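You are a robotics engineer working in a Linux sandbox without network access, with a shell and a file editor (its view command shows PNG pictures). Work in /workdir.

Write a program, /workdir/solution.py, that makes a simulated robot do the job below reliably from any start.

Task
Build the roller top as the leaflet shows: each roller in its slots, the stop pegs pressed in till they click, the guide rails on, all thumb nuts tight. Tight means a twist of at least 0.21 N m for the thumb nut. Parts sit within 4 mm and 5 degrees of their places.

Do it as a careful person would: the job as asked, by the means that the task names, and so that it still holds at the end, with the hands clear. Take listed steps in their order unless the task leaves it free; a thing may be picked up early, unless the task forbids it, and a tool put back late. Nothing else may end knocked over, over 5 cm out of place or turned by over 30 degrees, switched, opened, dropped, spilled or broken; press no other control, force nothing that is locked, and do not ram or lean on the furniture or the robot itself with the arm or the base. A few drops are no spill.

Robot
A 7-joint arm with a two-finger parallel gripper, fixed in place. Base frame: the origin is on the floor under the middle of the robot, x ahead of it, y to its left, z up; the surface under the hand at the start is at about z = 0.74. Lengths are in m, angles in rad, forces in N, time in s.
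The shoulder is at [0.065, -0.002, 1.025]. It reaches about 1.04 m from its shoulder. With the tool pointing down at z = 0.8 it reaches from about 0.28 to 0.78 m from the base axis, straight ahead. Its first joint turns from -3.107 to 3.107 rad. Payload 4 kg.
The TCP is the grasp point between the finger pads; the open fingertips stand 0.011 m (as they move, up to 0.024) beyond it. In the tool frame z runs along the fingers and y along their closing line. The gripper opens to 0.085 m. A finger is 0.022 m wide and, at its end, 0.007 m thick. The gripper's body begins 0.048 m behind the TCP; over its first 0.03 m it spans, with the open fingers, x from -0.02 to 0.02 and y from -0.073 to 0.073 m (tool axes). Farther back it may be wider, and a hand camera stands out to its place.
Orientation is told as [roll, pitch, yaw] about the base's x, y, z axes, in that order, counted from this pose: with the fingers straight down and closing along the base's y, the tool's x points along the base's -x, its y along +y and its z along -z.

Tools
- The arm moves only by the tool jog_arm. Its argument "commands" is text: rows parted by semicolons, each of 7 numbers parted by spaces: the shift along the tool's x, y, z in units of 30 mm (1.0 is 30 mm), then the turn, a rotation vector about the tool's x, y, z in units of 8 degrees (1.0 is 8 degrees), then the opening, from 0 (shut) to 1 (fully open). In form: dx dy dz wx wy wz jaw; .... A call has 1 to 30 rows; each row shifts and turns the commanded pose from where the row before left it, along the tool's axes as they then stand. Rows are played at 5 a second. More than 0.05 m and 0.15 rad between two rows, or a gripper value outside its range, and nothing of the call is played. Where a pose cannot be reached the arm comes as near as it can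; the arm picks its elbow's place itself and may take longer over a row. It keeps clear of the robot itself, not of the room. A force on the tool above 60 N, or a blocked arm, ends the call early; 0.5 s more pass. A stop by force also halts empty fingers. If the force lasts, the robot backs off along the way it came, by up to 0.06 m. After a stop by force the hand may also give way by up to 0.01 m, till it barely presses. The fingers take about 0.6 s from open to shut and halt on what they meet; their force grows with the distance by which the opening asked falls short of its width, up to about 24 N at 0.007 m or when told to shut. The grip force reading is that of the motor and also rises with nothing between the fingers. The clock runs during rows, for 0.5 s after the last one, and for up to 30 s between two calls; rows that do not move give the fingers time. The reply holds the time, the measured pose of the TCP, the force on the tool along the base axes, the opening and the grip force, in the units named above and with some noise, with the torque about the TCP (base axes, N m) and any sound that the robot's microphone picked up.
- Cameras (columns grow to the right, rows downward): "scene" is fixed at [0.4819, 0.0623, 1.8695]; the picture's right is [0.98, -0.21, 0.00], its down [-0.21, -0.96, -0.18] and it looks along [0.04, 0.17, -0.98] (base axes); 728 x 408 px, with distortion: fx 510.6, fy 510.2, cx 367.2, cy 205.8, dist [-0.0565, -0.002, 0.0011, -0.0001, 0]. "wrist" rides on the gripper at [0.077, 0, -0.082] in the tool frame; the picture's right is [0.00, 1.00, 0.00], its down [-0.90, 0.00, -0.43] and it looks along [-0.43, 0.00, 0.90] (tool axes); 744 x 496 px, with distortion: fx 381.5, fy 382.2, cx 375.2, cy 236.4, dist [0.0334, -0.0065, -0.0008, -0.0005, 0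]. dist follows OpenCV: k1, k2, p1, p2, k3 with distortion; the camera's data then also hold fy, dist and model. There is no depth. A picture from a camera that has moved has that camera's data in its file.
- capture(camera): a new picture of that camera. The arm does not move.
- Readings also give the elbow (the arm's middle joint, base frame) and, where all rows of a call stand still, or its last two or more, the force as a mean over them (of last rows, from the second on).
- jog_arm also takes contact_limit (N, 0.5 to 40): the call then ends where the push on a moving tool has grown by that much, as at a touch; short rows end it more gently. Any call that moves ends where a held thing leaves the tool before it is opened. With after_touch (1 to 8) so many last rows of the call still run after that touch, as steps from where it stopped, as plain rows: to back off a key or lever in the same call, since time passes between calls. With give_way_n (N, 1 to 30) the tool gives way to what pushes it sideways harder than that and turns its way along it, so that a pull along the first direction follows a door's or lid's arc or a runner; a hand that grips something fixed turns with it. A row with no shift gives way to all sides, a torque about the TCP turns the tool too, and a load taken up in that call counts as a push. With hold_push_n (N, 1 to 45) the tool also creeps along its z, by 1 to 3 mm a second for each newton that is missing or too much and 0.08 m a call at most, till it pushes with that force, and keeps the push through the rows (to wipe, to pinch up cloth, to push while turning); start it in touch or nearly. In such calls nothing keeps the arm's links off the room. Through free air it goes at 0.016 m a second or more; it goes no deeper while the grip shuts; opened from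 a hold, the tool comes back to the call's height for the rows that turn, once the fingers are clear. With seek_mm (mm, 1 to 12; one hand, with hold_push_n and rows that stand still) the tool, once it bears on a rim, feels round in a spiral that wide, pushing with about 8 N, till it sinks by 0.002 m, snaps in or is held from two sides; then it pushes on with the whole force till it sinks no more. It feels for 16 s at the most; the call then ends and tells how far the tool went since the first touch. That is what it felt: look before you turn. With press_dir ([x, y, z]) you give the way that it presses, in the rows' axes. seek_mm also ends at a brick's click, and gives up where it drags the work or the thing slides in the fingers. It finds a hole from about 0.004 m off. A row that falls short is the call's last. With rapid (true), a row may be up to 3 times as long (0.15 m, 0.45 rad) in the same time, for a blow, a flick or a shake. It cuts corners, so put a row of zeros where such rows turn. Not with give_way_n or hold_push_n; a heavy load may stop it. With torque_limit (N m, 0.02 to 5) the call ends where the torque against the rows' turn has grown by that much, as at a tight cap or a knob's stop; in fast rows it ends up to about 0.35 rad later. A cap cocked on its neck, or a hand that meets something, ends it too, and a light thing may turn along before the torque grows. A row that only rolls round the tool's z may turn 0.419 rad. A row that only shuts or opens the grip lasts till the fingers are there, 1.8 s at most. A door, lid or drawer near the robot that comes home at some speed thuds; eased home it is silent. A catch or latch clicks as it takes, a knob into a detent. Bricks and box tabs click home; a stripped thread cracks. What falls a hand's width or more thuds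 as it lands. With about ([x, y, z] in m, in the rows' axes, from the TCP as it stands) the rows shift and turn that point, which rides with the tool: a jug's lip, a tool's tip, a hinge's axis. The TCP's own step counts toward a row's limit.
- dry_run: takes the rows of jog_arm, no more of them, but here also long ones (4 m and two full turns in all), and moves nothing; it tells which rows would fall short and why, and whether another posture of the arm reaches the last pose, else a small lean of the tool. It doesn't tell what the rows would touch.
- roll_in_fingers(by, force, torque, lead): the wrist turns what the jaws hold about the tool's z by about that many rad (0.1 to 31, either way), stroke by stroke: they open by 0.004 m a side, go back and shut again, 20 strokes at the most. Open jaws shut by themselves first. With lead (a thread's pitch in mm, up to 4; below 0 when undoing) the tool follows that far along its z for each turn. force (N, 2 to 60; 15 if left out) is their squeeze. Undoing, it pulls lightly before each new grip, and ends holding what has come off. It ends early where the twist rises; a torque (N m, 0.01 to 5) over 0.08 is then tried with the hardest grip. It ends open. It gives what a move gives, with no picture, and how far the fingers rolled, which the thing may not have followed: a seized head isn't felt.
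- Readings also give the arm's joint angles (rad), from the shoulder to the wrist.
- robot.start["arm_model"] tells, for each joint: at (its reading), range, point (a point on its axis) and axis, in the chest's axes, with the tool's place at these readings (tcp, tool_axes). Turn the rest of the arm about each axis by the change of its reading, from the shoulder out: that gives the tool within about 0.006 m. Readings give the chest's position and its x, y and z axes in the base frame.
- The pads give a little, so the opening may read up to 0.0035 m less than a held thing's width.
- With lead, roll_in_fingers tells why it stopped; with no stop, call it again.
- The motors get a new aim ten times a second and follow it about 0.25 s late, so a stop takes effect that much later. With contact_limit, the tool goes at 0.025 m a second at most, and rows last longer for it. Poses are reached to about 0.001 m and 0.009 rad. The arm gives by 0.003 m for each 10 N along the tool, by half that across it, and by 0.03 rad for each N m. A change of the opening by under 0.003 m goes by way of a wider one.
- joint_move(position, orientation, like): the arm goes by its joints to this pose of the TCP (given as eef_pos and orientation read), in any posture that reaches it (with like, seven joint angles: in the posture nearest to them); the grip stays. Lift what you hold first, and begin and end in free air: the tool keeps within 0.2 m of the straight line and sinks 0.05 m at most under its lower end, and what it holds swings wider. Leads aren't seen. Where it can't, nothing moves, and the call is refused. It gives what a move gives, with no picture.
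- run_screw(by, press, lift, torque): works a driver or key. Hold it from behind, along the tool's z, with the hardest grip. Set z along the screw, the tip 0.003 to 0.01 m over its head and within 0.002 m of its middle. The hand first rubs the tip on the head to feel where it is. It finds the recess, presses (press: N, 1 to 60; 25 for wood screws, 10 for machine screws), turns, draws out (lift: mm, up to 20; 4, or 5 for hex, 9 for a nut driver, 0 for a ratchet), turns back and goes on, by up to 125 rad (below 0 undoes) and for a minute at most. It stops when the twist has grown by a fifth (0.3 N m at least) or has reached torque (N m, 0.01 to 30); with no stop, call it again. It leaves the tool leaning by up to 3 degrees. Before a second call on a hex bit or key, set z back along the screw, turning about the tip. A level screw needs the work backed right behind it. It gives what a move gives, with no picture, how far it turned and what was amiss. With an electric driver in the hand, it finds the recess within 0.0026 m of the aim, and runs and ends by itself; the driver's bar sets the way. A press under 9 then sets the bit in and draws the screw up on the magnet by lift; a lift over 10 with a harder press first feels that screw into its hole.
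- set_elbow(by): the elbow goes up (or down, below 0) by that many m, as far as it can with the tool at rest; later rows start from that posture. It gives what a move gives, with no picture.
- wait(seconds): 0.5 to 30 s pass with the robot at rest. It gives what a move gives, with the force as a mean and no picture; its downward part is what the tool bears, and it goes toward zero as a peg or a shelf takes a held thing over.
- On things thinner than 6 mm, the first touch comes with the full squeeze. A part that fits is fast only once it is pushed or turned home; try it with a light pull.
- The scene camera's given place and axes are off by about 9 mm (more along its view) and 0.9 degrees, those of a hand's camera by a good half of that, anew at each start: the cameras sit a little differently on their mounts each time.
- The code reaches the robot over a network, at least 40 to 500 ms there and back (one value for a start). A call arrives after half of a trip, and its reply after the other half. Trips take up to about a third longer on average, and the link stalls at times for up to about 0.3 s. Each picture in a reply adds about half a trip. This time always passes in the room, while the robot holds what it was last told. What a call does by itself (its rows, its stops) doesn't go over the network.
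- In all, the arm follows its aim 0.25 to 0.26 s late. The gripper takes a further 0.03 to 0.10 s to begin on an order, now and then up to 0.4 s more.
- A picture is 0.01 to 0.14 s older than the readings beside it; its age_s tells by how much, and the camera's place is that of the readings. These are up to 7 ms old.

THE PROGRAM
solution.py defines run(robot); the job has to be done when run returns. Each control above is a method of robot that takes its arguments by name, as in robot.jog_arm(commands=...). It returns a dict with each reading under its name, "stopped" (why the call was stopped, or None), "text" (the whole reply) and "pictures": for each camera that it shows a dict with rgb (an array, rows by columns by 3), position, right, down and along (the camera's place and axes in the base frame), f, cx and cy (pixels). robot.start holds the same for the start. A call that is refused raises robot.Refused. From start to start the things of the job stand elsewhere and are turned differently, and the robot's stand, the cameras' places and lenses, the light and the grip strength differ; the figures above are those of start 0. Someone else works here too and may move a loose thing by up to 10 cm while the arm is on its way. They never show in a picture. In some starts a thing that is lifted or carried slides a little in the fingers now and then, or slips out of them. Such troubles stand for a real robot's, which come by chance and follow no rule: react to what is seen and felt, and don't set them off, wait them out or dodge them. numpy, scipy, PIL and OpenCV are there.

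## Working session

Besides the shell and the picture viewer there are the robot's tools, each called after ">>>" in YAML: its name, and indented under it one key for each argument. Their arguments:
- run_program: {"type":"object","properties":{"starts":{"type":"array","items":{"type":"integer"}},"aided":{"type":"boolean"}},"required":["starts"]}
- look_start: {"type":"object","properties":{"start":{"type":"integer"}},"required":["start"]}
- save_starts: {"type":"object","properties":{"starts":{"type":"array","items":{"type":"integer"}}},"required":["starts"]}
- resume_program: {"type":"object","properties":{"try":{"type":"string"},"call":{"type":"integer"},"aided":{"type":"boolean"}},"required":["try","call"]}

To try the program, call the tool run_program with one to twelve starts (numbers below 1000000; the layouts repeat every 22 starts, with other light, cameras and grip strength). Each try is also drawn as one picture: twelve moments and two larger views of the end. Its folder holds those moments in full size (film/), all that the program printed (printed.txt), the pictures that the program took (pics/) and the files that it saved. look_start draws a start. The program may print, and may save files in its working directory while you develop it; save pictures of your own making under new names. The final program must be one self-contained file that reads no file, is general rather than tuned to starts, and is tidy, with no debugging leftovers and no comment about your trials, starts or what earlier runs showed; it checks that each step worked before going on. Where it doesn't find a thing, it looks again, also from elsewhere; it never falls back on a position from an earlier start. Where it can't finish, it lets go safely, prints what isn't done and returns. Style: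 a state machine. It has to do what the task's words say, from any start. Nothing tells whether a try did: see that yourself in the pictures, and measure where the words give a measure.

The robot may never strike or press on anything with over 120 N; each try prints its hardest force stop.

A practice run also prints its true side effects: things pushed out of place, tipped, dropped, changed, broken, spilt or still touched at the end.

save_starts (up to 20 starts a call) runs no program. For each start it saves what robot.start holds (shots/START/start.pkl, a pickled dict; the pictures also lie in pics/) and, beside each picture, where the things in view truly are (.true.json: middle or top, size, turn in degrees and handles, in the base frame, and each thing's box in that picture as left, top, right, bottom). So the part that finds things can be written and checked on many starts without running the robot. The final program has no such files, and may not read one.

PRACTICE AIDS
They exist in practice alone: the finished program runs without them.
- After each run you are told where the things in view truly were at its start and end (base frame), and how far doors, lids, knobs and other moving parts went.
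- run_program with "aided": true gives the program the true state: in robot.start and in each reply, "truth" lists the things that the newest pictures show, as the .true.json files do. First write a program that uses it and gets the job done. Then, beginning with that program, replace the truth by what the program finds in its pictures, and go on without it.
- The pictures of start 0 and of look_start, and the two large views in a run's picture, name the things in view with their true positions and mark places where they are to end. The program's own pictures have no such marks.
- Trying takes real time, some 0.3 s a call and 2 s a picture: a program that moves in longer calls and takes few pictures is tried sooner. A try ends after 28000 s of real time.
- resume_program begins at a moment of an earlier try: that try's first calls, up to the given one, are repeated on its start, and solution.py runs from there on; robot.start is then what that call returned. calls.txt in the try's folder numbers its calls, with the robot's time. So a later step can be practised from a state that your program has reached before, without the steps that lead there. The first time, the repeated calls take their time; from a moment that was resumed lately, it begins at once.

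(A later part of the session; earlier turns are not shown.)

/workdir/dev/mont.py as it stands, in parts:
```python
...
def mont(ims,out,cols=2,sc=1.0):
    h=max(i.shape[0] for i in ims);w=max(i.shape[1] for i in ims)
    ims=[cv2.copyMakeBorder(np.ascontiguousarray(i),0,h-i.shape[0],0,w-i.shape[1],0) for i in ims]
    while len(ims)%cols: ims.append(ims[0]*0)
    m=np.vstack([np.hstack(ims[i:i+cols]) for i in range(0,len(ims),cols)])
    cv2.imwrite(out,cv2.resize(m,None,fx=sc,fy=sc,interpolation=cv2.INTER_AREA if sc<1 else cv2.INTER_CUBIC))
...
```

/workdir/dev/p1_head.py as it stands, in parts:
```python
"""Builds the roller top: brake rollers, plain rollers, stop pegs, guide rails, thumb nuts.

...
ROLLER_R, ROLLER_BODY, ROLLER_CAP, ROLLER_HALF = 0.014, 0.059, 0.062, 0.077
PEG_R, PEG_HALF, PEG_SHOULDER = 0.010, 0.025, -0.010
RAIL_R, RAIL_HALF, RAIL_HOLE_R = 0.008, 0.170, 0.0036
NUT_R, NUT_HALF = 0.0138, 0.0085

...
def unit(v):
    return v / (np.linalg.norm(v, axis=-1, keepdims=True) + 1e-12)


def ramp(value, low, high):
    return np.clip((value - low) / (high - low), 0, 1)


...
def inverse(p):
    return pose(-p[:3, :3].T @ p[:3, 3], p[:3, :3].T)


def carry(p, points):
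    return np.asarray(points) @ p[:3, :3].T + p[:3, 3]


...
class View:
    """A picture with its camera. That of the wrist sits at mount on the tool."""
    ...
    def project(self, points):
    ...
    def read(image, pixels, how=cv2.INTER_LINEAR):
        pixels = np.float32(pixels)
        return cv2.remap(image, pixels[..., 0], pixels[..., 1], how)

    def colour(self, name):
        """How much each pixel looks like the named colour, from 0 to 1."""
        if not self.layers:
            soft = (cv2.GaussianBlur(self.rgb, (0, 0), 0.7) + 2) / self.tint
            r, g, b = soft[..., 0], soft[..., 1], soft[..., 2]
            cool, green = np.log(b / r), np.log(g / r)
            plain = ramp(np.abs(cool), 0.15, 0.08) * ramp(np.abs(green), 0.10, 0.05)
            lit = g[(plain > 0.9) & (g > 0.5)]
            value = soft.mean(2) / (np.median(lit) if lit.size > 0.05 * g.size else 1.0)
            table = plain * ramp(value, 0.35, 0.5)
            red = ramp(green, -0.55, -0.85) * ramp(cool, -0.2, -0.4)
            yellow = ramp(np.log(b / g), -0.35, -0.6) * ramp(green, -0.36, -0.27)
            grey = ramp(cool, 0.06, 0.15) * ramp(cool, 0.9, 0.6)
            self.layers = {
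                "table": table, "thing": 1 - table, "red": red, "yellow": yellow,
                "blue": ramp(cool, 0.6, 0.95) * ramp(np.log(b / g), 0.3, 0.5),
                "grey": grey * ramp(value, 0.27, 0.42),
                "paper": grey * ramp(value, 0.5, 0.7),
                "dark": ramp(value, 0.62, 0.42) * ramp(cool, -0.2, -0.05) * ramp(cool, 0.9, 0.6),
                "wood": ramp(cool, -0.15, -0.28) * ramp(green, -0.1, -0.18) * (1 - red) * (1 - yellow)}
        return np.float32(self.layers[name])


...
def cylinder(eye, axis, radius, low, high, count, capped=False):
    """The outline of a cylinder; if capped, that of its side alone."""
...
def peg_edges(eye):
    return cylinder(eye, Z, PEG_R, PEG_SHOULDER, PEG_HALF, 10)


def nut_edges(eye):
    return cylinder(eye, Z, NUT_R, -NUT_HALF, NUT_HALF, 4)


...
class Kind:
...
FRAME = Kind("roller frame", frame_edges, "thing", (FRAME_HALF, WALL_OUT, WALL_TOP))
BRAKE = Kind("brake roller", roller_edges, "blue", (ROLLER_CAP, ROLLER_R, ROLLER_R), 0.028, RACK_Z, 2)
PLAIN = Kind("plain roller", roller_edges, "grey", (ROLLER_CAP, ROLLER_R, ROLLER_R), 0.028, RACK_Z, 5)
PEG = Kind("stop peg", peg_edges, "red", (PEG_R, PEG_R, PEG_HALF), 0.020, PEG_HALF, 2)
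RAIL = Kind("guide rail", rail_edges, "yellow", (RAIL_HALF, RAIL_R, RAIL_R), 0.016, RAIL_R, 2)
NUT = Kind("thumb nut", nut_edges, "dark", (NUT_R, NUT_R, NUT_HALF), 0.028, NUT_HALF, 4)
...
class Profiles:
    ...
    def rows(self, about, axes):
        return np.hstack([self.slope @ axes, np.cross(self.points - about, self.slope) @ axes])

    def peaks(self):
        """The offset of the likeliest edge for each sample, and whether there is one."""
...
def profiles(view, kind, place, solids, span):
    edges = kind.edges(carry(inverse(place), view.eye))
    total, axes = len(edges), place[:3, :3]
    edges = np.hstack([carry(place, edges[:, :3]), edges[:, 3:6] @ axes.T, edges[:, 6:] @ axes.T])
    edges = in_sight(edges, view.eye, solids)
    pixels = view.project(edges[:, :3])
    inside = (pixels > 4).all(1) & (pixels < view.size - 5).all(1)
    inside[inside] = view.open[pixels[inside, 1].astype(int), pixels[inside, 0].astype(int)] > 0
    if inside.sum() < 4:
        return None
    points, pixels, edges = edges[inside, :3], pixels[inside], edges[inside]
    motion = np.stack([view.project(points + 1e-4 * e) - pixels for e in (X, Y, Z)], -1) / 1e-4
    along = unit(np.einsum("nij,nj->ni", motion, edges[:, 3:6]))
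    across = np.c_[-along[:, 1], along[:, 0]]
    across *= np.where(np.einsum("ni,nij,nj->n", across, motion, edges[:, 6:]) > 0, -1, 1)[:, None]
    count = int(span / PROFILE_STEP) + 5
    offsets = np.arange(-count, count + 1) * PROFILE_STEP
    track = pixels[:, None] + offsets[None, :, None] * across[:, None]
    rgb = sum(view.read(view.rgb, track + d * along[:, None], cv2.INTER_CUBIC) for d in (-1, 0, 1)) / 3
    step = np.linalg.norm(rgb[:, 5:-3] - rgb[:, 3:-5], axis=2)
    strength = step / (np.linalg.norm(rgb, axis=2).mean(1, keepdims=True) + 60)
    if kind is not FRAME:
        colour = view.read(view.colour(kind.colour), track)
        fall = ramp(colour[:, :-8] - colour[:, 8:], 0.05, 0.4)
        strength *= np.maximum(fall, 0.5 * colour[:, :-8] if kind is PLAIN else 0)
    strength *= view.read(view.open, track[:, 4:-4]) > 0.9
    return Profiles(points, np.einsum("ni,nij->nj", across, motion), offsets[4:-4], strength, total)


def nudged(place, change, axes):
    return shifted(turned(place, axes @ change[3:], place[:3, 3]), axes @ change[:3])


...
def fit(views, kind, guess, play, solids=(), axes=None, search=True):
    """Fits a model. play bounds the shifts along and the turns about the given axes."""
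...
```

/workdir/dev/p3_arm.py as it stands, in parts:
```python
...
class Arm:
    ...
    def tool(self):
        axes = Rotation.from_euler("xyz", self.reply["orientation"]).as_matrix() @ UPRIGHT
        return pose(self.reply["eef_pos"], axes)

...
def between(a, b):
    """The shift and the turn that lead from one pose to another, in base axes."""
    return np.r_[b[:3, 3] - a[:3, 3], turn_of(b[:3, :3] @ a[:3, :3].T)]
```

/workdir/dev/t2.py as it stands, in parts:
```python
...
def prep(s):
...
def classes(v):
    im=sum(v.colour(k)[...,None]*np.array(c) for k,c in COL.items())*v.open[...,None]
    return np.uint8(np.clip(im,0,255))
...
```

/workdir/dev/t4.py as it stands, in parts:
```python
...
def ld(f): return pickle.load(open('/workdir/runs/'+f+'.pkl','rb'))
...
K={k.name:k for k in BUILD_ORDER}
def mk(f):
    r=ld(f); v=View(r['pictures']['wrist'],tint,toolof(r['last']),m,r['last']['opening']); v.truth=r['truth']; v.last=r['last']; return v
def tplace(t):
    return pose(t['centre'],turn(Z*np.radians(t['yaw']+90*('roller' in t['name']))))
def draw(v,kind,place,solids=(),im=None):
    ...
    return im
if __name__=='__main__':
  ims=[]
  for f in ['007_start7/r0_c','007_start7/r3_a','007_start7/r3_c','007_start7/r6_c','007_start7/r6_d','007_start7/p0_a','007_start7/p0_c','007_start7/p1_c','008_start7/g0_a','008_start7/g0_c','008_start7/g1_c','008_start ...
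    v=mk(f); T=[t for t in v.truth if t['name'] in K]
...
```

View /workdir/dev/v/a.png

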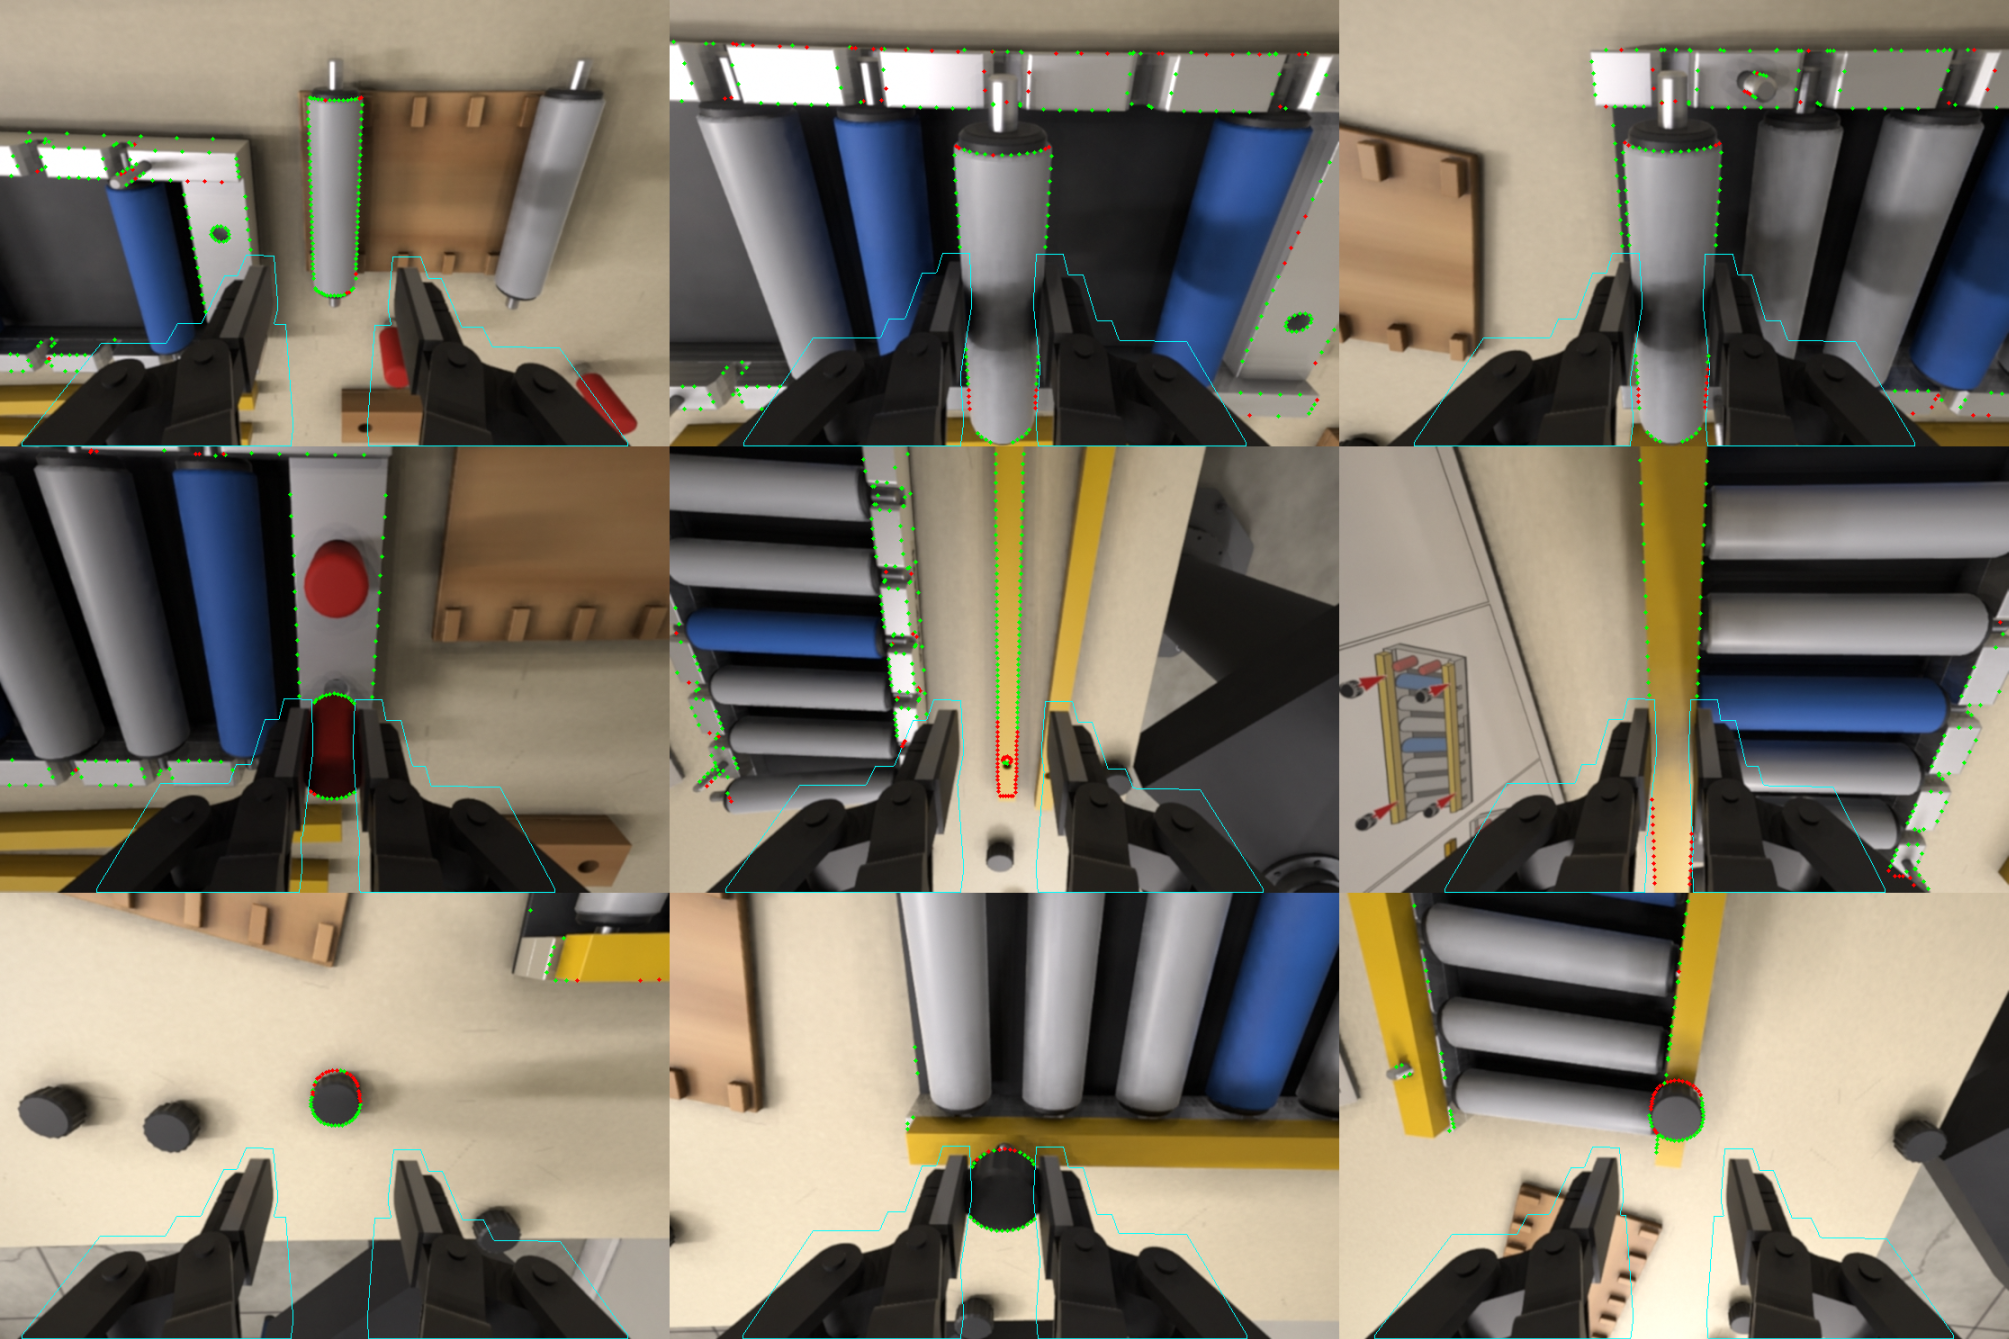

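```bash
cd /workdir; cat > dev/t5.py <<'E'
exec(open('/workdir/dev/t4.py').read().split("if __name__=='__main__':\n  ims")[0])
import glob
items=[]
for f in sorted(glob.glob('runs/00[78]_start7/*.pkl')):
    v=mk(f[5:-4])
    for t in v.truth:
        if t['name'] in('thumb nut','stop peg'):
            c=np.array(t['centre']); u=v.project(c); d=np.linalg.norm(c-v.eye)
            if (u>45).all() and (u<v.size-45).all() and v.open[int(u[1]),int(u[0])] and d<.26: items.append((t['name'],np.arccos((v.eye-c)[2]/d),d,v,c,f[-8:-4]))
ims=[]
for name,n in (('thumb nut',12),('stop peg',6)):
    L=sorted([i for i in items if i[0]==name],key=lambda i:-i[1]); L=[L[int(k)] for k in np.linspace(0,len(L)-1,n)]
    for _,a,d,v,c,f in L:
        e=unit(c-v.eye); r=unit(np.cross(e,Z)); dn=np.cross(e,r); h=.025 if name=='thumb nut' else .035
        g=np.linspace(-h,h,300); P=c+g[None,:,None]*r+g[:,None,None]*dn
        im=View.read(v.picture['rgb'],v.project(P),cv2.INTER_CUBIC)[:,:,::-1]; im=np.uint8(255*(im/255.)**.55)
        for q in K[name].edges(v.eye-c)[:,:3]:
            w=q+c-v.eye; w=w*d/(w@e); cv2.circle(im,(int((w@r+h)/2/h*299+.5),int((w@dn+h)/2/h*299+.5)),1,(0,255,0),-1)
        cv2.putText(im,'%s %d %.2f z%.3f'%(f,np.degrees(a),d,c[2]),(3,14),0,.5,(0,0,255)); ims.append(im)
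mont(ims,'dev/v/a.png',6,1)
v=mk('008_start7/g0_a'); print(tint,v.picture['rgb'][[50,200,300,330,370],375],v.picture['rgb'][[50,200,300,330,370],350])
E
python3 dev/t5.py
```

```text
Traceback (most recent call last):
  File "/workdir/dev/t5.py", line 5, in <module>
    v=mk(f[5:-4])
  File "<string>", line 9, in mk
KeyError: 'wrist'
```

View /workdir/dev/v/a.png

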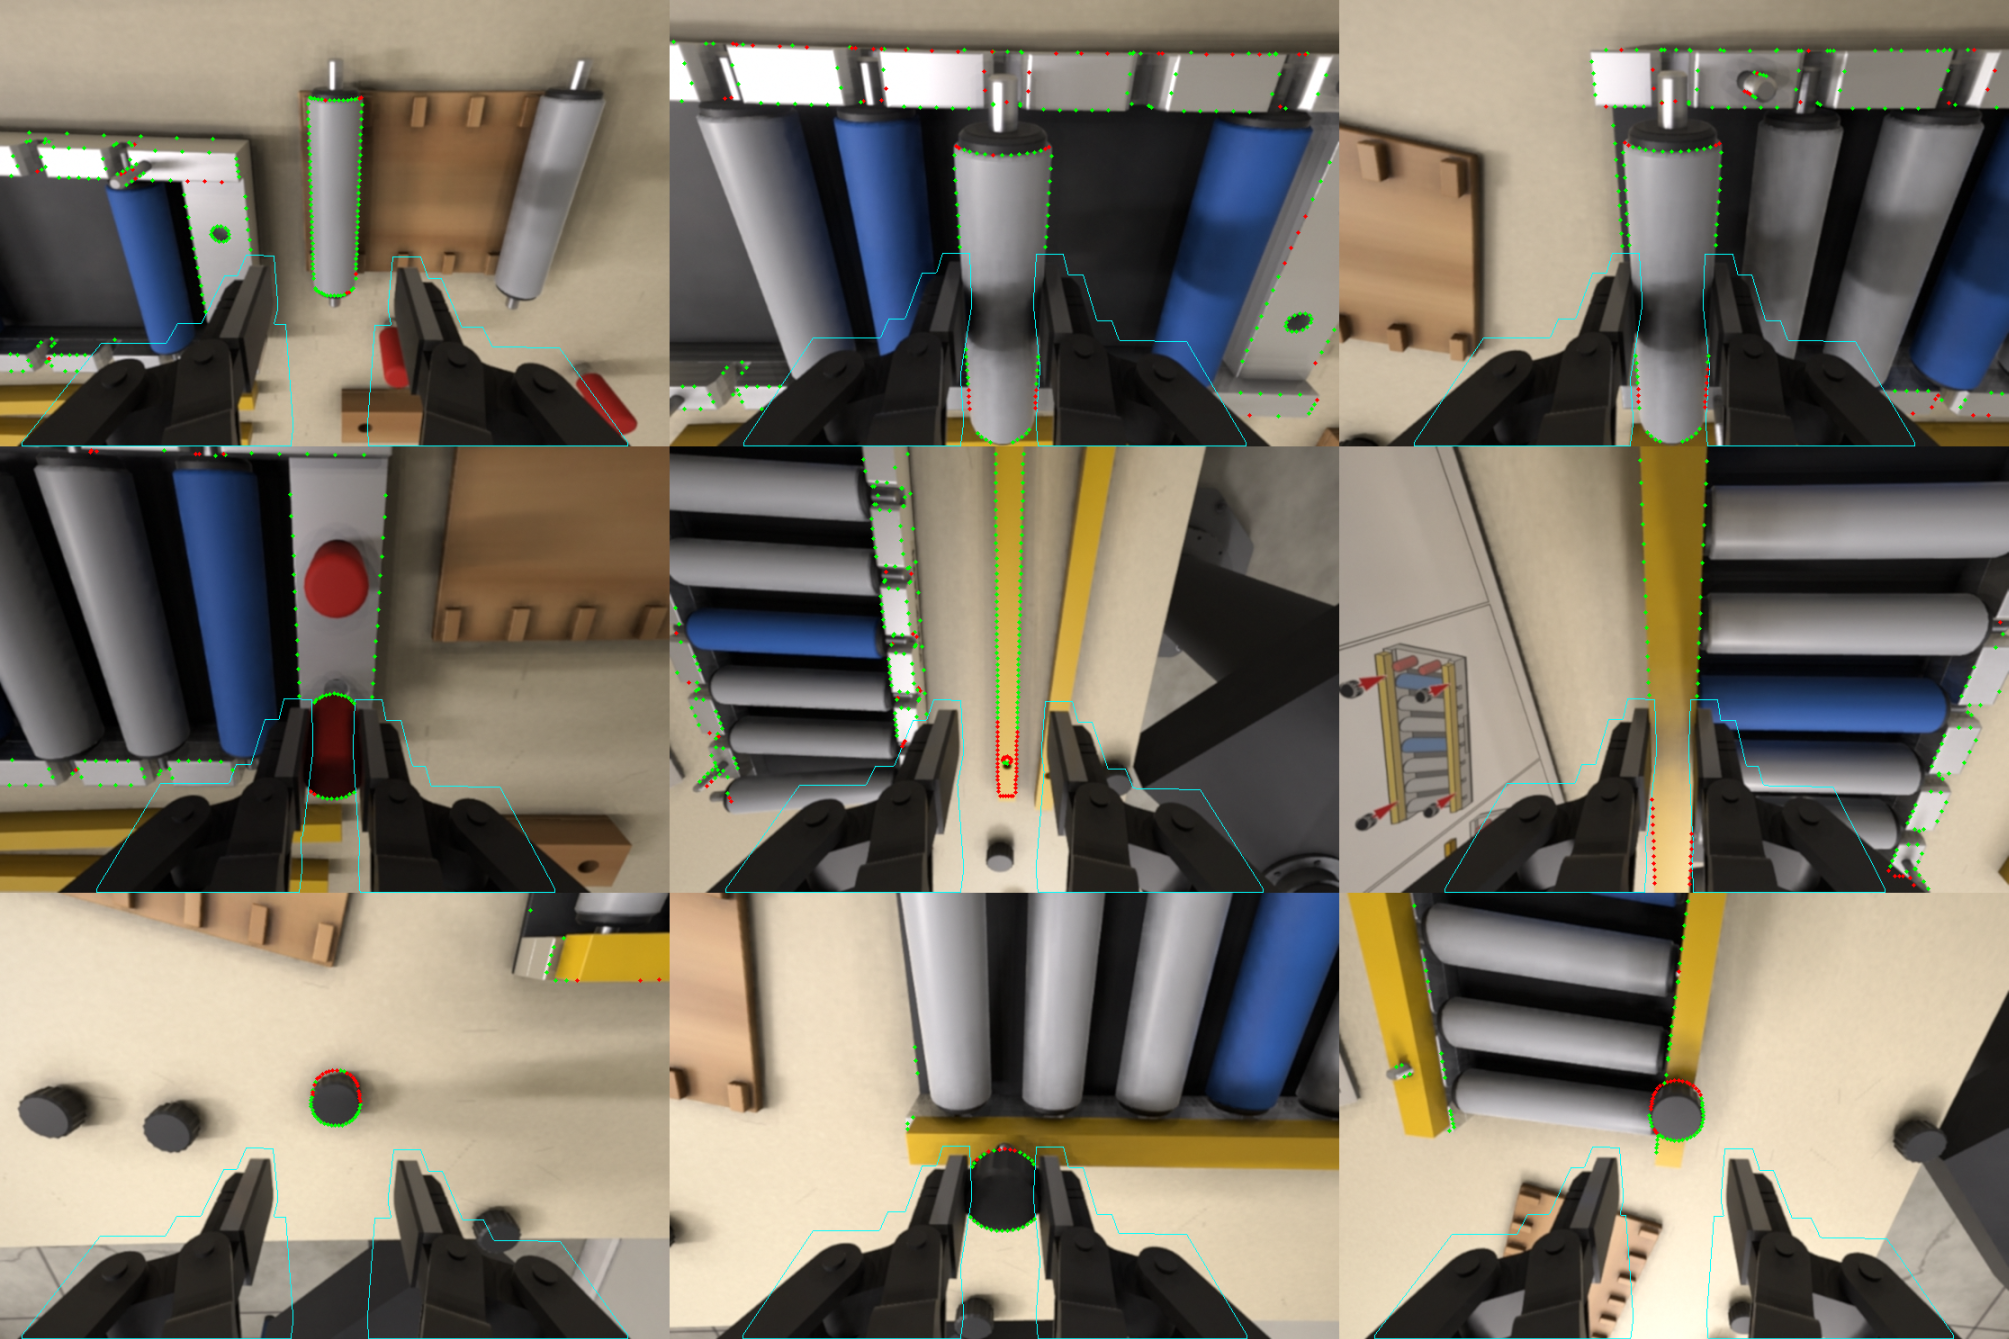

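```bash
cd /workdir; sed -i "s/    v=mk(f\[5:-4\])/    if 'wrist' not in ld(f[5:-4])['pictures']: continue\n    v=mk(f[5:-4])/; s/6,1)/6,.85)/" dev/t5.py; python3 dev/t5.py && cp dev/v/a.png dev/v/b.png
```

```text
[191. 176. 152.] [[182 145  36]
 [214 174  78]
 [226 189 102]
 [229 192 110]
 [234 202 125]] [[135 122 100]
 [173 158 137]
 [194 178 156]
 [192 177 156]
 [204 190 167]]
```

View /workdir/dev/v/b.png

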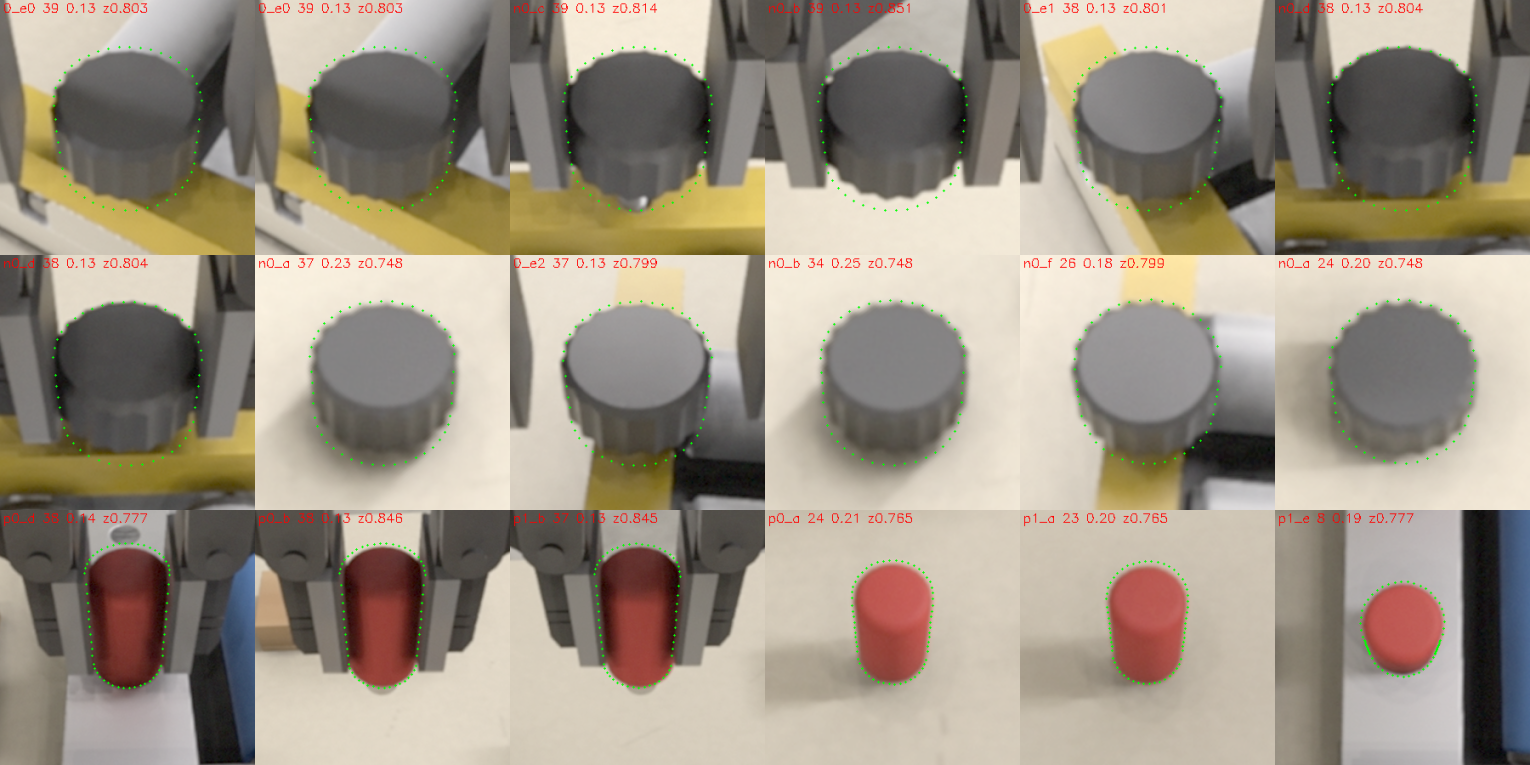

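```bash
cd /workdir; sed -i 's/yellow = ramp(np.log(b \/ g), -0.35, -0.6) \* ramp(green, -0.36, -0.27)/yellow = ramp(np.log(b \/ g), -0.16, -0.32) * ramp(green \/ np.minimum(cool, -0.01), 0.36, 0.27)/' dev/p1_head.py; cat > dev/t6.py <<'E'
exec(open('/workdir/dev/t4.py').read().split("if __name__=='__main__':\n  ims")[0])
import glob
np.set_printoptions(precision=2)
vs=[mk(f[5:-4]) for f in sorted(glob.glob('runs/00[78]_start7/*.pkl')) if 'wrist' in ld(f[5:-4])['pictures']]
for s in S:
    V,mm,FF,T=prep(s)
    for k,v in V.items():
        if k[0]=='c': v.truth=T; vs.append(v)
for kind,ax,prm in ((NUT,Z,[.0134,-.0055,.008]),(PEG,Z,[.0098,-.010,.024]),(PLAIN,X,[.014,-.059,.059]),(BRAKE,X,[.014,-.059,.059])):
  items=[]
  for v in vs:
    for t in v.truth:
        if t['name']==kind.name and t.get('tilt',0)<3:
            c=np.array(t['centre']); u=v.project(c); d=np.linalg.norm(c-v.eye)
            if (u>30).all() and (u<v.size-30).all() and d<.3 and (ax is Z or c[2]<.762 or c[2]>.77): items.append((v,tplace(t)))
  items=items[::max(1,len(items)//60)]
  prm=np.array(prm); P=[p for v,p in items]
  for it in range(4):
    mkk=lambda q: Kind('x',lambda eye: cylinder(eye,ax,q[0],q[1],q[2],12,ax is X),kind.colour,kind.half)
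    k=mkk(prm); H=np.eye(3)*1e4; g=np.zeros(3); res=[]
    for i,(v,p0) in enumerate(items):
        p=profiles(v,k,P[i],(),3)
        if p is None: continue
        o,ok=p.peaks()
        if ok.sum()<10: continue
        q=carry(inverse(P[i]),p.points); a=q@ax; rad=unit(q-a[:,None]*ax)@P[i][:3,:3].T; sa=p.slope@(P[i][:3,:3]@ax)
        A=np.c_[(p.slope*rad).sum(1),sa*(abs(a-prm[1])<1e-6),sa*(abs(a-prm[2])<1e-6)][ok]; B=p.rows(P[i][:3,3],np.eye(3))[ok][:,[0,1,2,5]]; o=o[ok]
        w=1/(1+(o/1.0)**2)/8; pr=np.array([.0004,.0004,.0004,.006])**-2.; cur=between(p0,P[i])[[0,1,2,5]]
        N=np.linalg.inv((B.T*w)@B+np.diag(pr)); b=(B.T*w)@o-pr*cur; C=(A.T*w)@B
        H+=(A.T*w)@A-C@N@C.T; g+=(A.T*w)@o-C@N@b; res.append((i,N,b,C,o))
    d=np.linalg.solve(H,g); prm=prm+d
    for i,N,b,C,o in res:
        x=N@(b-C.T@d); P[i]=nudged(P[i],np.r_[x[:3],0,0,x[3]],np.eye(3))
  print(kind.name,len(res),prm*1e3,np.sqrt(np.diag(np.linalg.inv(H)))*1e3,np.median(np.abs(np.concatenate([r[-1] for r in res]))))
# rail: hole size, length, width
o={'hole':[],'end':[],'side':[]}
for v in vs:
    for t in v.truth:
        if t['name']=='guide rail' and t['centre'][2]<.75 and np.linalg.norm(np.array(t['centre'])-v.eye)<.3:
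            r=fit([v],RAIL,tplace(t),(.002,.002,.0003,0,0,.015)); p=profiles(v,RAIL,r.place,(),3)
            if p is None or r.support<.5: continue
            off,ok=p.peaks(); q=carry(inverse(r.place),p.points); mm=off/np.linalg.norm(p.slope,axis=1)*1e3
            for k,sel in (('hole',abs(q[:,1])<.005),('end',abs(q[:,0])>.1699),('side',abs(q[:,1])>.0079)):
                if k=='hole': sel&=abs(q[:,0])<.14
                o[k]+=list(mm[sel&ok])
print({k:(len(x),np.percentile(x,[25,50,75])) for k,x in o.items()})
E
python3 dev/t6.py
```

```text
thumb nut 22 [14.26 -3.23  7.1 ] [0.08 0.32 0.23] 0.38075459748506546
stop peg 18 [  9.73 -10.25  23.84] [0.06 0.29 0.22] 0.25887373089790344Traceback (most recent call last):
  File "/workdir/dev/t6.py", line 34, in <module>
    print(kind.name,len(res),prm*1e3,np.sqrt(np.diag(np.linalg.inv(H)))*1e3,np.median(np.abs(np.concatenate([r[-1] for r in res]))))
                                                                                             ~~~~~~~~~~~~~~^^^^^^^^^^^^^^^^^^^^^^
ValueError: need at least one array to concatenate
```

```bash
cd /workdir; sed -i "s/ and t.get('tilt',0)<3:/:/; s/H=np.eye(3)\*1e4;/H=np.diag([1e12 if kind is NUT else 1e4,1e4,1e4]);/; s/\[.0134,-.0055,.008\]/[.0138,-.0045,.008]/" dev/t6.py; python3 dev/t6.py
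```

```text
thumb nut 21 [13.8  -3.98  7.78] [0.   0.3  0.19] 0.6497343853116035
stop peg 18 [  9.73 -10.25  23.84] [0.06 0.29 0.22] 0.25887373089790344
plain roller 42 [ 14.09 -58.97  59.17] [0.06 0.18 0.09] 0.5263339038938284
brake roller 23 [ 14.   -58.87  59.14] [0.06 0.22 0.13] 0.4269785173237324Traceback (most recent call last):
  File "/workdir/dev/t6.py", line 46, in <module>
    print({k:(len(x),np.percentile(x,[25,50,75])) for k,x in o.items()})
                     ~~~~~~~~~~~~~^^^^^^^^^^^^^^
    return _quantile_unchecked(
        a, q, axis, out, overwrite_input, method, keepdims, weights)
    return _ureduce(a,
                    func=_quantile_ureduce_func,
    ...<5 lines>...
                    overwrite_input=overwrite_input,
                    method=method)
    r = func(a, **kwargs)
    result = _quantile(arr,
                       quantiles=q,
    ...<2 lines>...
                       out=out,
                       weights=wgt)
    slices_having_nans = np.isnan(arr[-1, ...])
                                  ~~~^^^^^^^^^
IndexError: index -1 is out of bounds for axis 0 with size 0
```

```bash
cd /workdir; python3 - <<'E'
s=open('dev/p1_head.py').read()
s=s.replace("PEG_R, PEG_HALF, PEG_SHOULDER = 0.010, 0.025, -0.010","PEG_R, PEG_HALF, PEG_BODY = 0.00975, 0.025, (-0.0102, 0.0238)")
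s=s.replace("NUT_R, NUT_HALF = 0.0138, 0.0085","NUT_R, NUT_HALF, NUT_BODY = 0.0141, 0.0085, (-0.0035, 0.0074)")
s=s.replace("PEG_R, PEG_SHOULDER, PEG_HALF, 10)","PEG_R, *PEG_BODY, 10)").replace("NUT_R, -NUT_HALF, NUT_HALF, 4)","NUT_R, *NUT_BODY, 4)")
open('dev/p1_head.py','w').write(s)
t=open('dev/t6.py').read()
t=t[:t.index('for kind,ax,prm')]+t[t.index('# rail'):].replace("for k,x in o.items()}","for k,x in o.items() if x}").replace("            if p is None or r.support<.5: continue","            if p is not None: print(round(r.support,2),r.found,end='; ')\n            if p is None or r.support<.5: continue")
t+='''
ims=[]
for f in ('008_start7/g0_a','008_start7/g1_c','008_start7/g1_a'):
    v=mk(f); t=min([t for t in v.truth if t['name']=='guide rail'],key=lambda t:np.linalg.norm(np.array(t['centre'])-v.tool[:3,3]))
    r=fit([v],RAIL,tplace(t),(.004,.004,.001,0,0,.02)); print(r.support,r.spread*1e3,between(tplace(t),r.place)*1e3)
    ims+=[draw(v,RAIL,r.place)[:,250:500],classes(v)[:,250:500]]
mont(ims,'dev/v/b.png',6,1.2)
'''
open('dev/t7.py','w').write(t)
E
python3 dev/t7.py
```

```text
0.8 35; 0.42 8; 1.0 41; 0.45 10; 0.46 11; 0.48 10; 0.48 11; 0.94 17; 0.88 80; 0.84 114; 1.0 76; 0.73 123; 0.53 18; 1.0 52; 0.76 52; 0.96 25; 1.0 9; 0.87 103; 1.0 30; 0.76 51; 0.66 31; 0.81 62; 0.98 49; 1.0 15; 0.72 41; 0.87 26; 0.85 93; 0.71 65; 0.73 49; 1.0 60; 0.81 68; 0.42 44; 0.53 43; 1.0 8; 0.69 31; 0.8 66; 0.84 91; 1.0 66; 1.0 20; 0.7 39; 1.0 36; 1.0 17; 0.79 63; 0.81 67; 0.89 17; 0.82 74; 1.0 35; 0.65 30; 0.86 95; 1.0 27; 0.76 51; 0.72 41; 0.81 69; 0.55 43; 1.0 43; 1.0 18; 0.7 37; 0.95 52; 0.85 92; 0.99 74; 1.0 37; 0.74 50; 0.74 46; 0.86 63; 0.5 53; 1.0 38; 0.95 58; 0.64 28; 0.67 33; 0.93 71; 0.86 105; 0.74 50; 0.79 65; 0.84 85; 0.78 52; 0.61 27; 0.87 110; 0.98 62; 1.0 36;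 0.77 53; 0.78 58; 0.8 75; 0.95 20; 0.94 49; 0.62 28; 1.0 35; 0.86 100; {'end': (301, array([-0.09, -0.01,  0.05])), 'side': (4050, array([-0.16, -0.1 , -0.04]))}
0.8308823529411765 [2.   0.06 0.48 0.   0.   0.8 ] [-0.15 -0.16 -0.09  0.    0.    8.45]
0.7014925373134329 [0.11 0.11 0.39 0.   0.   1.06] [ 0.43 -0.33  0.06  0.   -0.    1.7 ]
0.7321428571428571 [2.   0.06 0.48 0.   0.   0.73] [-0.53 -0.48 -0.03  0.   -0.   -1.02]
```

View /workdir/dev/v/b.png

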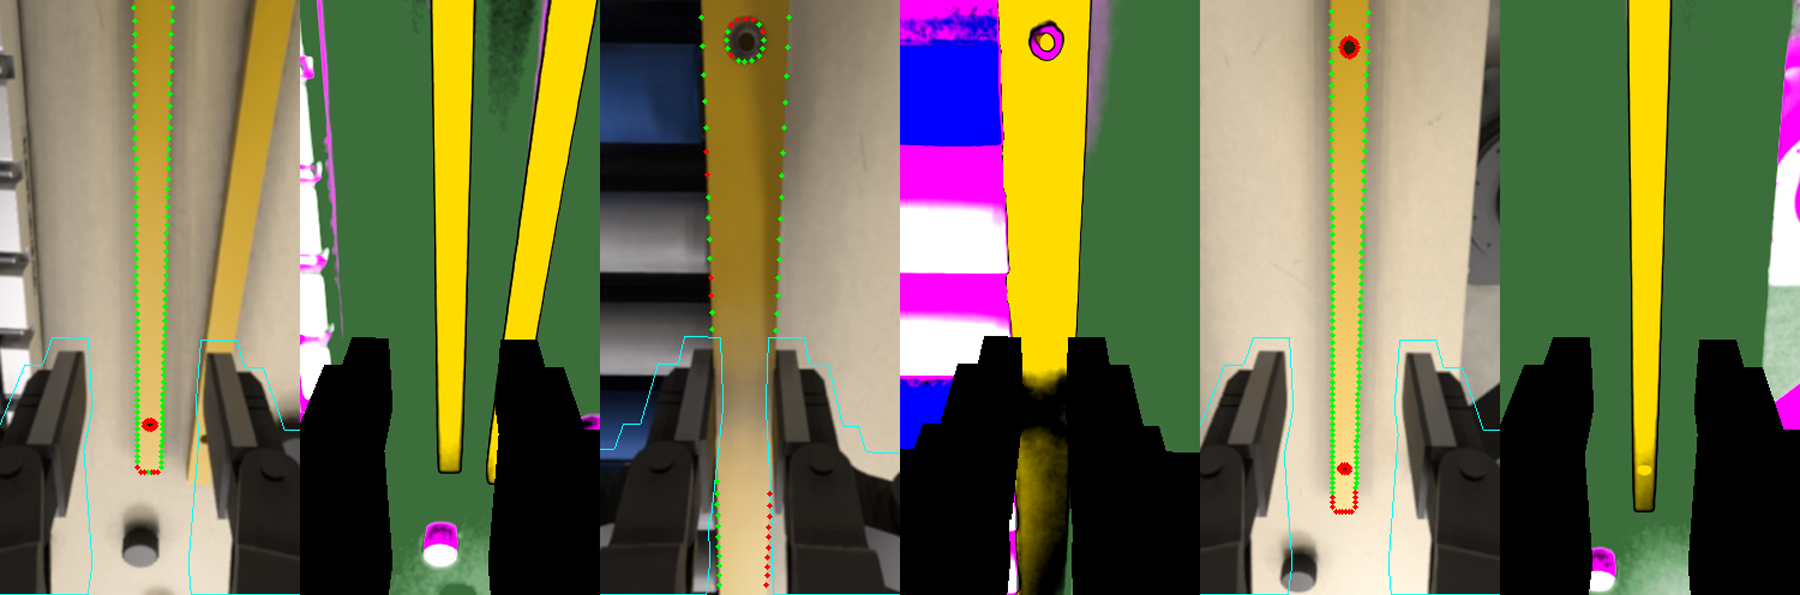

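```bash
cd /workdir; python3 - <<'E'
s=open('dev/p1_head.py').read()
old=s[s.index("    if kind is not FRAME:\n"):s.index("    strength *= view.read(view.open")]
new='''    if kind is not FRAME:
        colour = view.read(view.colour(kind.colour), track)
        weight = ramp(colour[:, :-8] - colour[:, 8:], 0.05, 0.4)
        if kind is PLAIN:       # it may lie against the frame, which is as grey
            weight = np.maximum(weight, 0.5 * colour[:, :-8])
        if kind is RAIL:        # its holes are yellow inside, but dark
            weight = np.maximum(weight, ramp(rgb[:, :-8, 0] / (rgb[:, 8:, 0] + 5), 1.5, 2.0))
        strength *= weight
'''
s=s.replace(old,new)
open('dev/p1_head.py','w').write(s)
E
python3 dev/t7.py | tail -4 | cut -c1-3000 | sed 's/.*; {/{/'; python3 dev/t4.py; grep -n "^grip\|^go" runs/008_start7/printed.txt | head -12 | cut -c1-220
```

```text
{'hole': (782, array([-0.21, -0.12, -0.01])), 'end': (310, array([-0.19, -0.1 , -0.01])), 'side': (4118, array([-0.16, -0.11, -0.04]))}
0.9558823529411765 [0.55 0.06 0.47 0.   0.   0.77] [-0.89  0.57 -0.05  0.    0.    8.45]
0.7611940298507462 [0.11 0.1  0.37 0.   0.   0.96] [ 0.44 -0.31 -0.02  0.   -0.    1.43]
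0.9226190476190477 [0.17 0.06 0.31 0.   0.   0.66] [-0.69 -0.32  0.37  0.   -0.   -1.13]
r0_c brake sup 0.90 54 [ 0.9  0.1 -0.8] [-0.   5.7  0.5] sd [ 0.2  0.1  0.3 10.   3.9  1.2] inhand [ 1.6 -0.  10.6] | F 0.78 131 [ 0.7 -0.3  0.5] Fz 0
r3_a plain sup 0.93 85 [ 0.5 -0.4  0.3] [-0.   0.  -2.4] sd [0.2 0.1 0.4 0.  0.  2.1] inhand [  0.3  -0.8 100.5] | F 0.92 106 [ 0.4 -0.1 -0.9] Fz 0.08
r3_c plain sup 0.79 48 [ 1.1 -0.2 -1.6] [ 0.  11.   7.3] sd [ 0.2  0.1  0.3 10.   3.9  1.6] inhand [-0.5 -0.  11.5] | F 0.74 124 [ 0.7 -0.4  0.5] Fz 0
r6_c plain sup 0.77 46 [ 0.9 -0.  -1.5] [-0.  13.2 -2.8] sd [ 0.2  0.1  0.3 10.   3.8  1.5] inhand [ 0.4 -0.  11.1] | F 0.80 85 [ 0.6 -0.6 -1.1] Fz 0
r6_d plain sup 0.96 86 [ 0.3 -0.2 -0.9] [-0.   0.  -1.8] sd [0.2 0.1 0.4 0.  0.  2.4] inhand [ 0.2  0.4 92.1] | F 0.77 145 [ 0.8 -1.   0.7] Fz 0.17
p0_a stop  sup 1.00 60 [-0.3 -0.   0.8] [-0. -0. -0.] sd [ 0.4  0.1  0.8  0.   0.  20. ] inhand [ -2.3  -1.2 103. ] | F 0.92 82 [ 0.7 -0.  -2.6] Fz 0.37
p0_c stop  sup 1.00 27 [ 0.8  0.2 -0.3] [-0.3 -5.1  0. ] sd [ 1.6  0.2  2.2  8.3 60.3 15. ] inhand [-0.4  0.1 19.6] | F 0.87 92 [ 0.7 -0.1 -1.2] Fz 0
p1_c stop  sup 0.96 23 [-0.1  0.2 -0.4] [ 2.9  7.3 -0.1] sd [ 1.6  0.2  2.2  8.8 60.5 15. ] inhand [ 1.  -0.  20.7] | F 0.90 63 [ 0.9 -0.  -1.6] Fz 0
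g0_a guide sup 0.96 130 [-1.4  0.2  0.4] [-0.  -0.1 -8.5] sd [1.1 0.1 1.1 0.  0.  0.8] inhand [ -2.    1.4 150.2] | F 0.87 123 [0.3 0.1 1.1] Fz -0.06
g0_c guide sup 0.98 49 [-0.  -0.2 -0.9] [-0.1  0.5  2.1] sd [ 6.   0.1  0.6 10.  10.4  0.9] inhand [ 0.6  0.1 18.9] | F 0.88 51 [-0.1 -0.1  1.3] Fz 0
g1_c guide sup 0.79 53 [ 0.5 -0.1 -0.2] [ 0.2 -2.6 -1.7] sd [ 0.2  0.2  1.7 10.  16.   1.5] inhand [-42.3  -0.   19.6] | F 0.76 26 [ 0.4 -0.2 -2.1] Fz -1.59
n0_a thumb sup 0.83 40 [ 0.3 -0.1 -0.2] [ 0. -0. -0.] sd [ 0.3  0.4  1.   0.   0.  20. ] inhand [-0.8 -0.  96.4] | F 0.73 8 [ 1.5 -1.9 -1. ] Fz -0.12
n0_c thumb sup 0.85 22 [-0.4  0.2  1. ] [  0.6 -33.7  -0. ] sd [ 0.9  0.2  1.1  9.9 49.7 15. ] inhand [-0.8  0.3 16.6] | F 1.00 6 [ 0.7 -0.9  1.9] Fz 0
n0_f thumb sup 0.65 31 [-0.4  0.2  0.6] [-0.  0.  0.] sd [ 0.4  0.3  0.9  0.   0.  20. ] inhand [-0.4  1.1 79.3] | F 0.98 45 [ 0.5 -0.   0.9] Fz 0.75
1:go 252.0 p [0.3704, 0.1892, 0.8978] e [ 0.9 -0.8 -1.2] [ 9. -6. -3.] F [0.9, 0.5, 0.0] T [-0.01, -0.03, -0.02] o 0.0343 0.2 q7 -1.237  {'mean force': [-0.26, -0.22, -0.06]}
2:go 254.0 p [0.3696, 0.1903, 0.7981] e [ 0.1  0.3 -0.9] [ 8. -5. -3.] F [-0.2, 0.0, -0.3] T [-0.01, 0.01, -0.03] o 0.0343 0.1 q7 -1.176  {'mean force': [-0.03, 0.07, -0.66]}
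4:go 256.2 p [0.3705, 0.1905, 0.7679] e [ 1.   0.5 -1.1] [ 8. -5. -3.] F [0.1, -1.5, -0.5] T [-0.01, 0.02, 0.03] o 0.0343 0.1 q7 -1.157  {'mean force': [0.04, 0.0, -0.37]}
5:grip 257.3 p [0.3704, 0.1908, 0.7682] e [ 0.9  0.8 -0.8] [ 9. -6. -3.] F [-0.5, 1.4, 0.1] T [-0.12, -0.09, 0.0] o 0.016 37.8 q7 -1.155  {'mean force': [0.37, 0.0, 0.28]}
6:go 259.0 p [0.3724, 0.1928, 0.8693] e [2.9 2.8 0.3] [ 8. -5. -3.] F [0.2, -0.1, -1.2] T [-0.02, 0.02, 0.0] o 0.016 38.1 q7 -1.218  {'mean force': [-0.42, -0.11, -0.07]}
7:go 261.7 p [0.5342, 0.3337, 0.8587] e [ 1.3  0.7 -0.5] [11. -5. -6.] F [0.2, -0.4, -1.4] T [0.0, 0.0, -0.02] o 0.016 38.0 q7 -1.323  {'mean force': [0.61, 0.15, -1.09]}
8:go 263.0 p [0.5345, 0.3326, 0.8334] e [ 1.6 -0.4  0.2] [10. -3. -6.] F [-0.8, 0.2, -0.9] T [0.0, 0.01, -0.02] o 0.016 37.5 q7 -1.316  {'mean force': [0.09, -0.01, -1.11]}
11:go 267.1 p [0.5328, 0.3335, 0.8177] e [ 2.   0.9 18.8] [10. -3. -5.] F [-0.9, 0.1, -0.5] T [0.01, -0.05, 0.0] o 0.016 37.6 q7 -1.314 stopped in row 1: the force on the tool changed by as much as was asked; the command
12:go 271.9 p [0.5335, 0.3322, 0.8107] e [ 0.7 -1.3 -7. ] [36. 23.  2.] F [1.0, -1.5, 1.2] T [0.06, 0.1, -0.07] o 0.016 37.6 q7 -1.274 stopped in row 6: it sank and bears again, or is held from two sides; the commanded p
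13:grip 273.3 p [0.5335, 0.3321, 0.8096] e [ 0.  -0.1 -1.1] [0. 0. 0.] F [0.1, -0.3, 0.0] T [0.0, 0.02, -0.02] o 0.0302 0.0 q7 -1.274  {'mean force': [-0.08, -0.11, 0.28]}
14:go 275.0 p [0.532, 0.3323, 0.8888] e [-0.9 -0.7 -0.4] [-1. -1. -1.] F [0.3, -0.1, 0.3] T [0.0, -0.02, -0.02] o 0.0302 0.0 q7 -1.332  {'mean force': [-0.17, -0.25, 0.68]}
15:go 278.0 p [0.3575, 0.1356, 0.8996] e [-0.7 -0.7  0.6] [-4. -1.  4.] F [0.4, 0.0, -0.5] T [-0.02, -0.01, 0.01] o 0.0339 0.1 q7 -1.178  {'mean force': [-0.8, -0.3, -0.15]}
```

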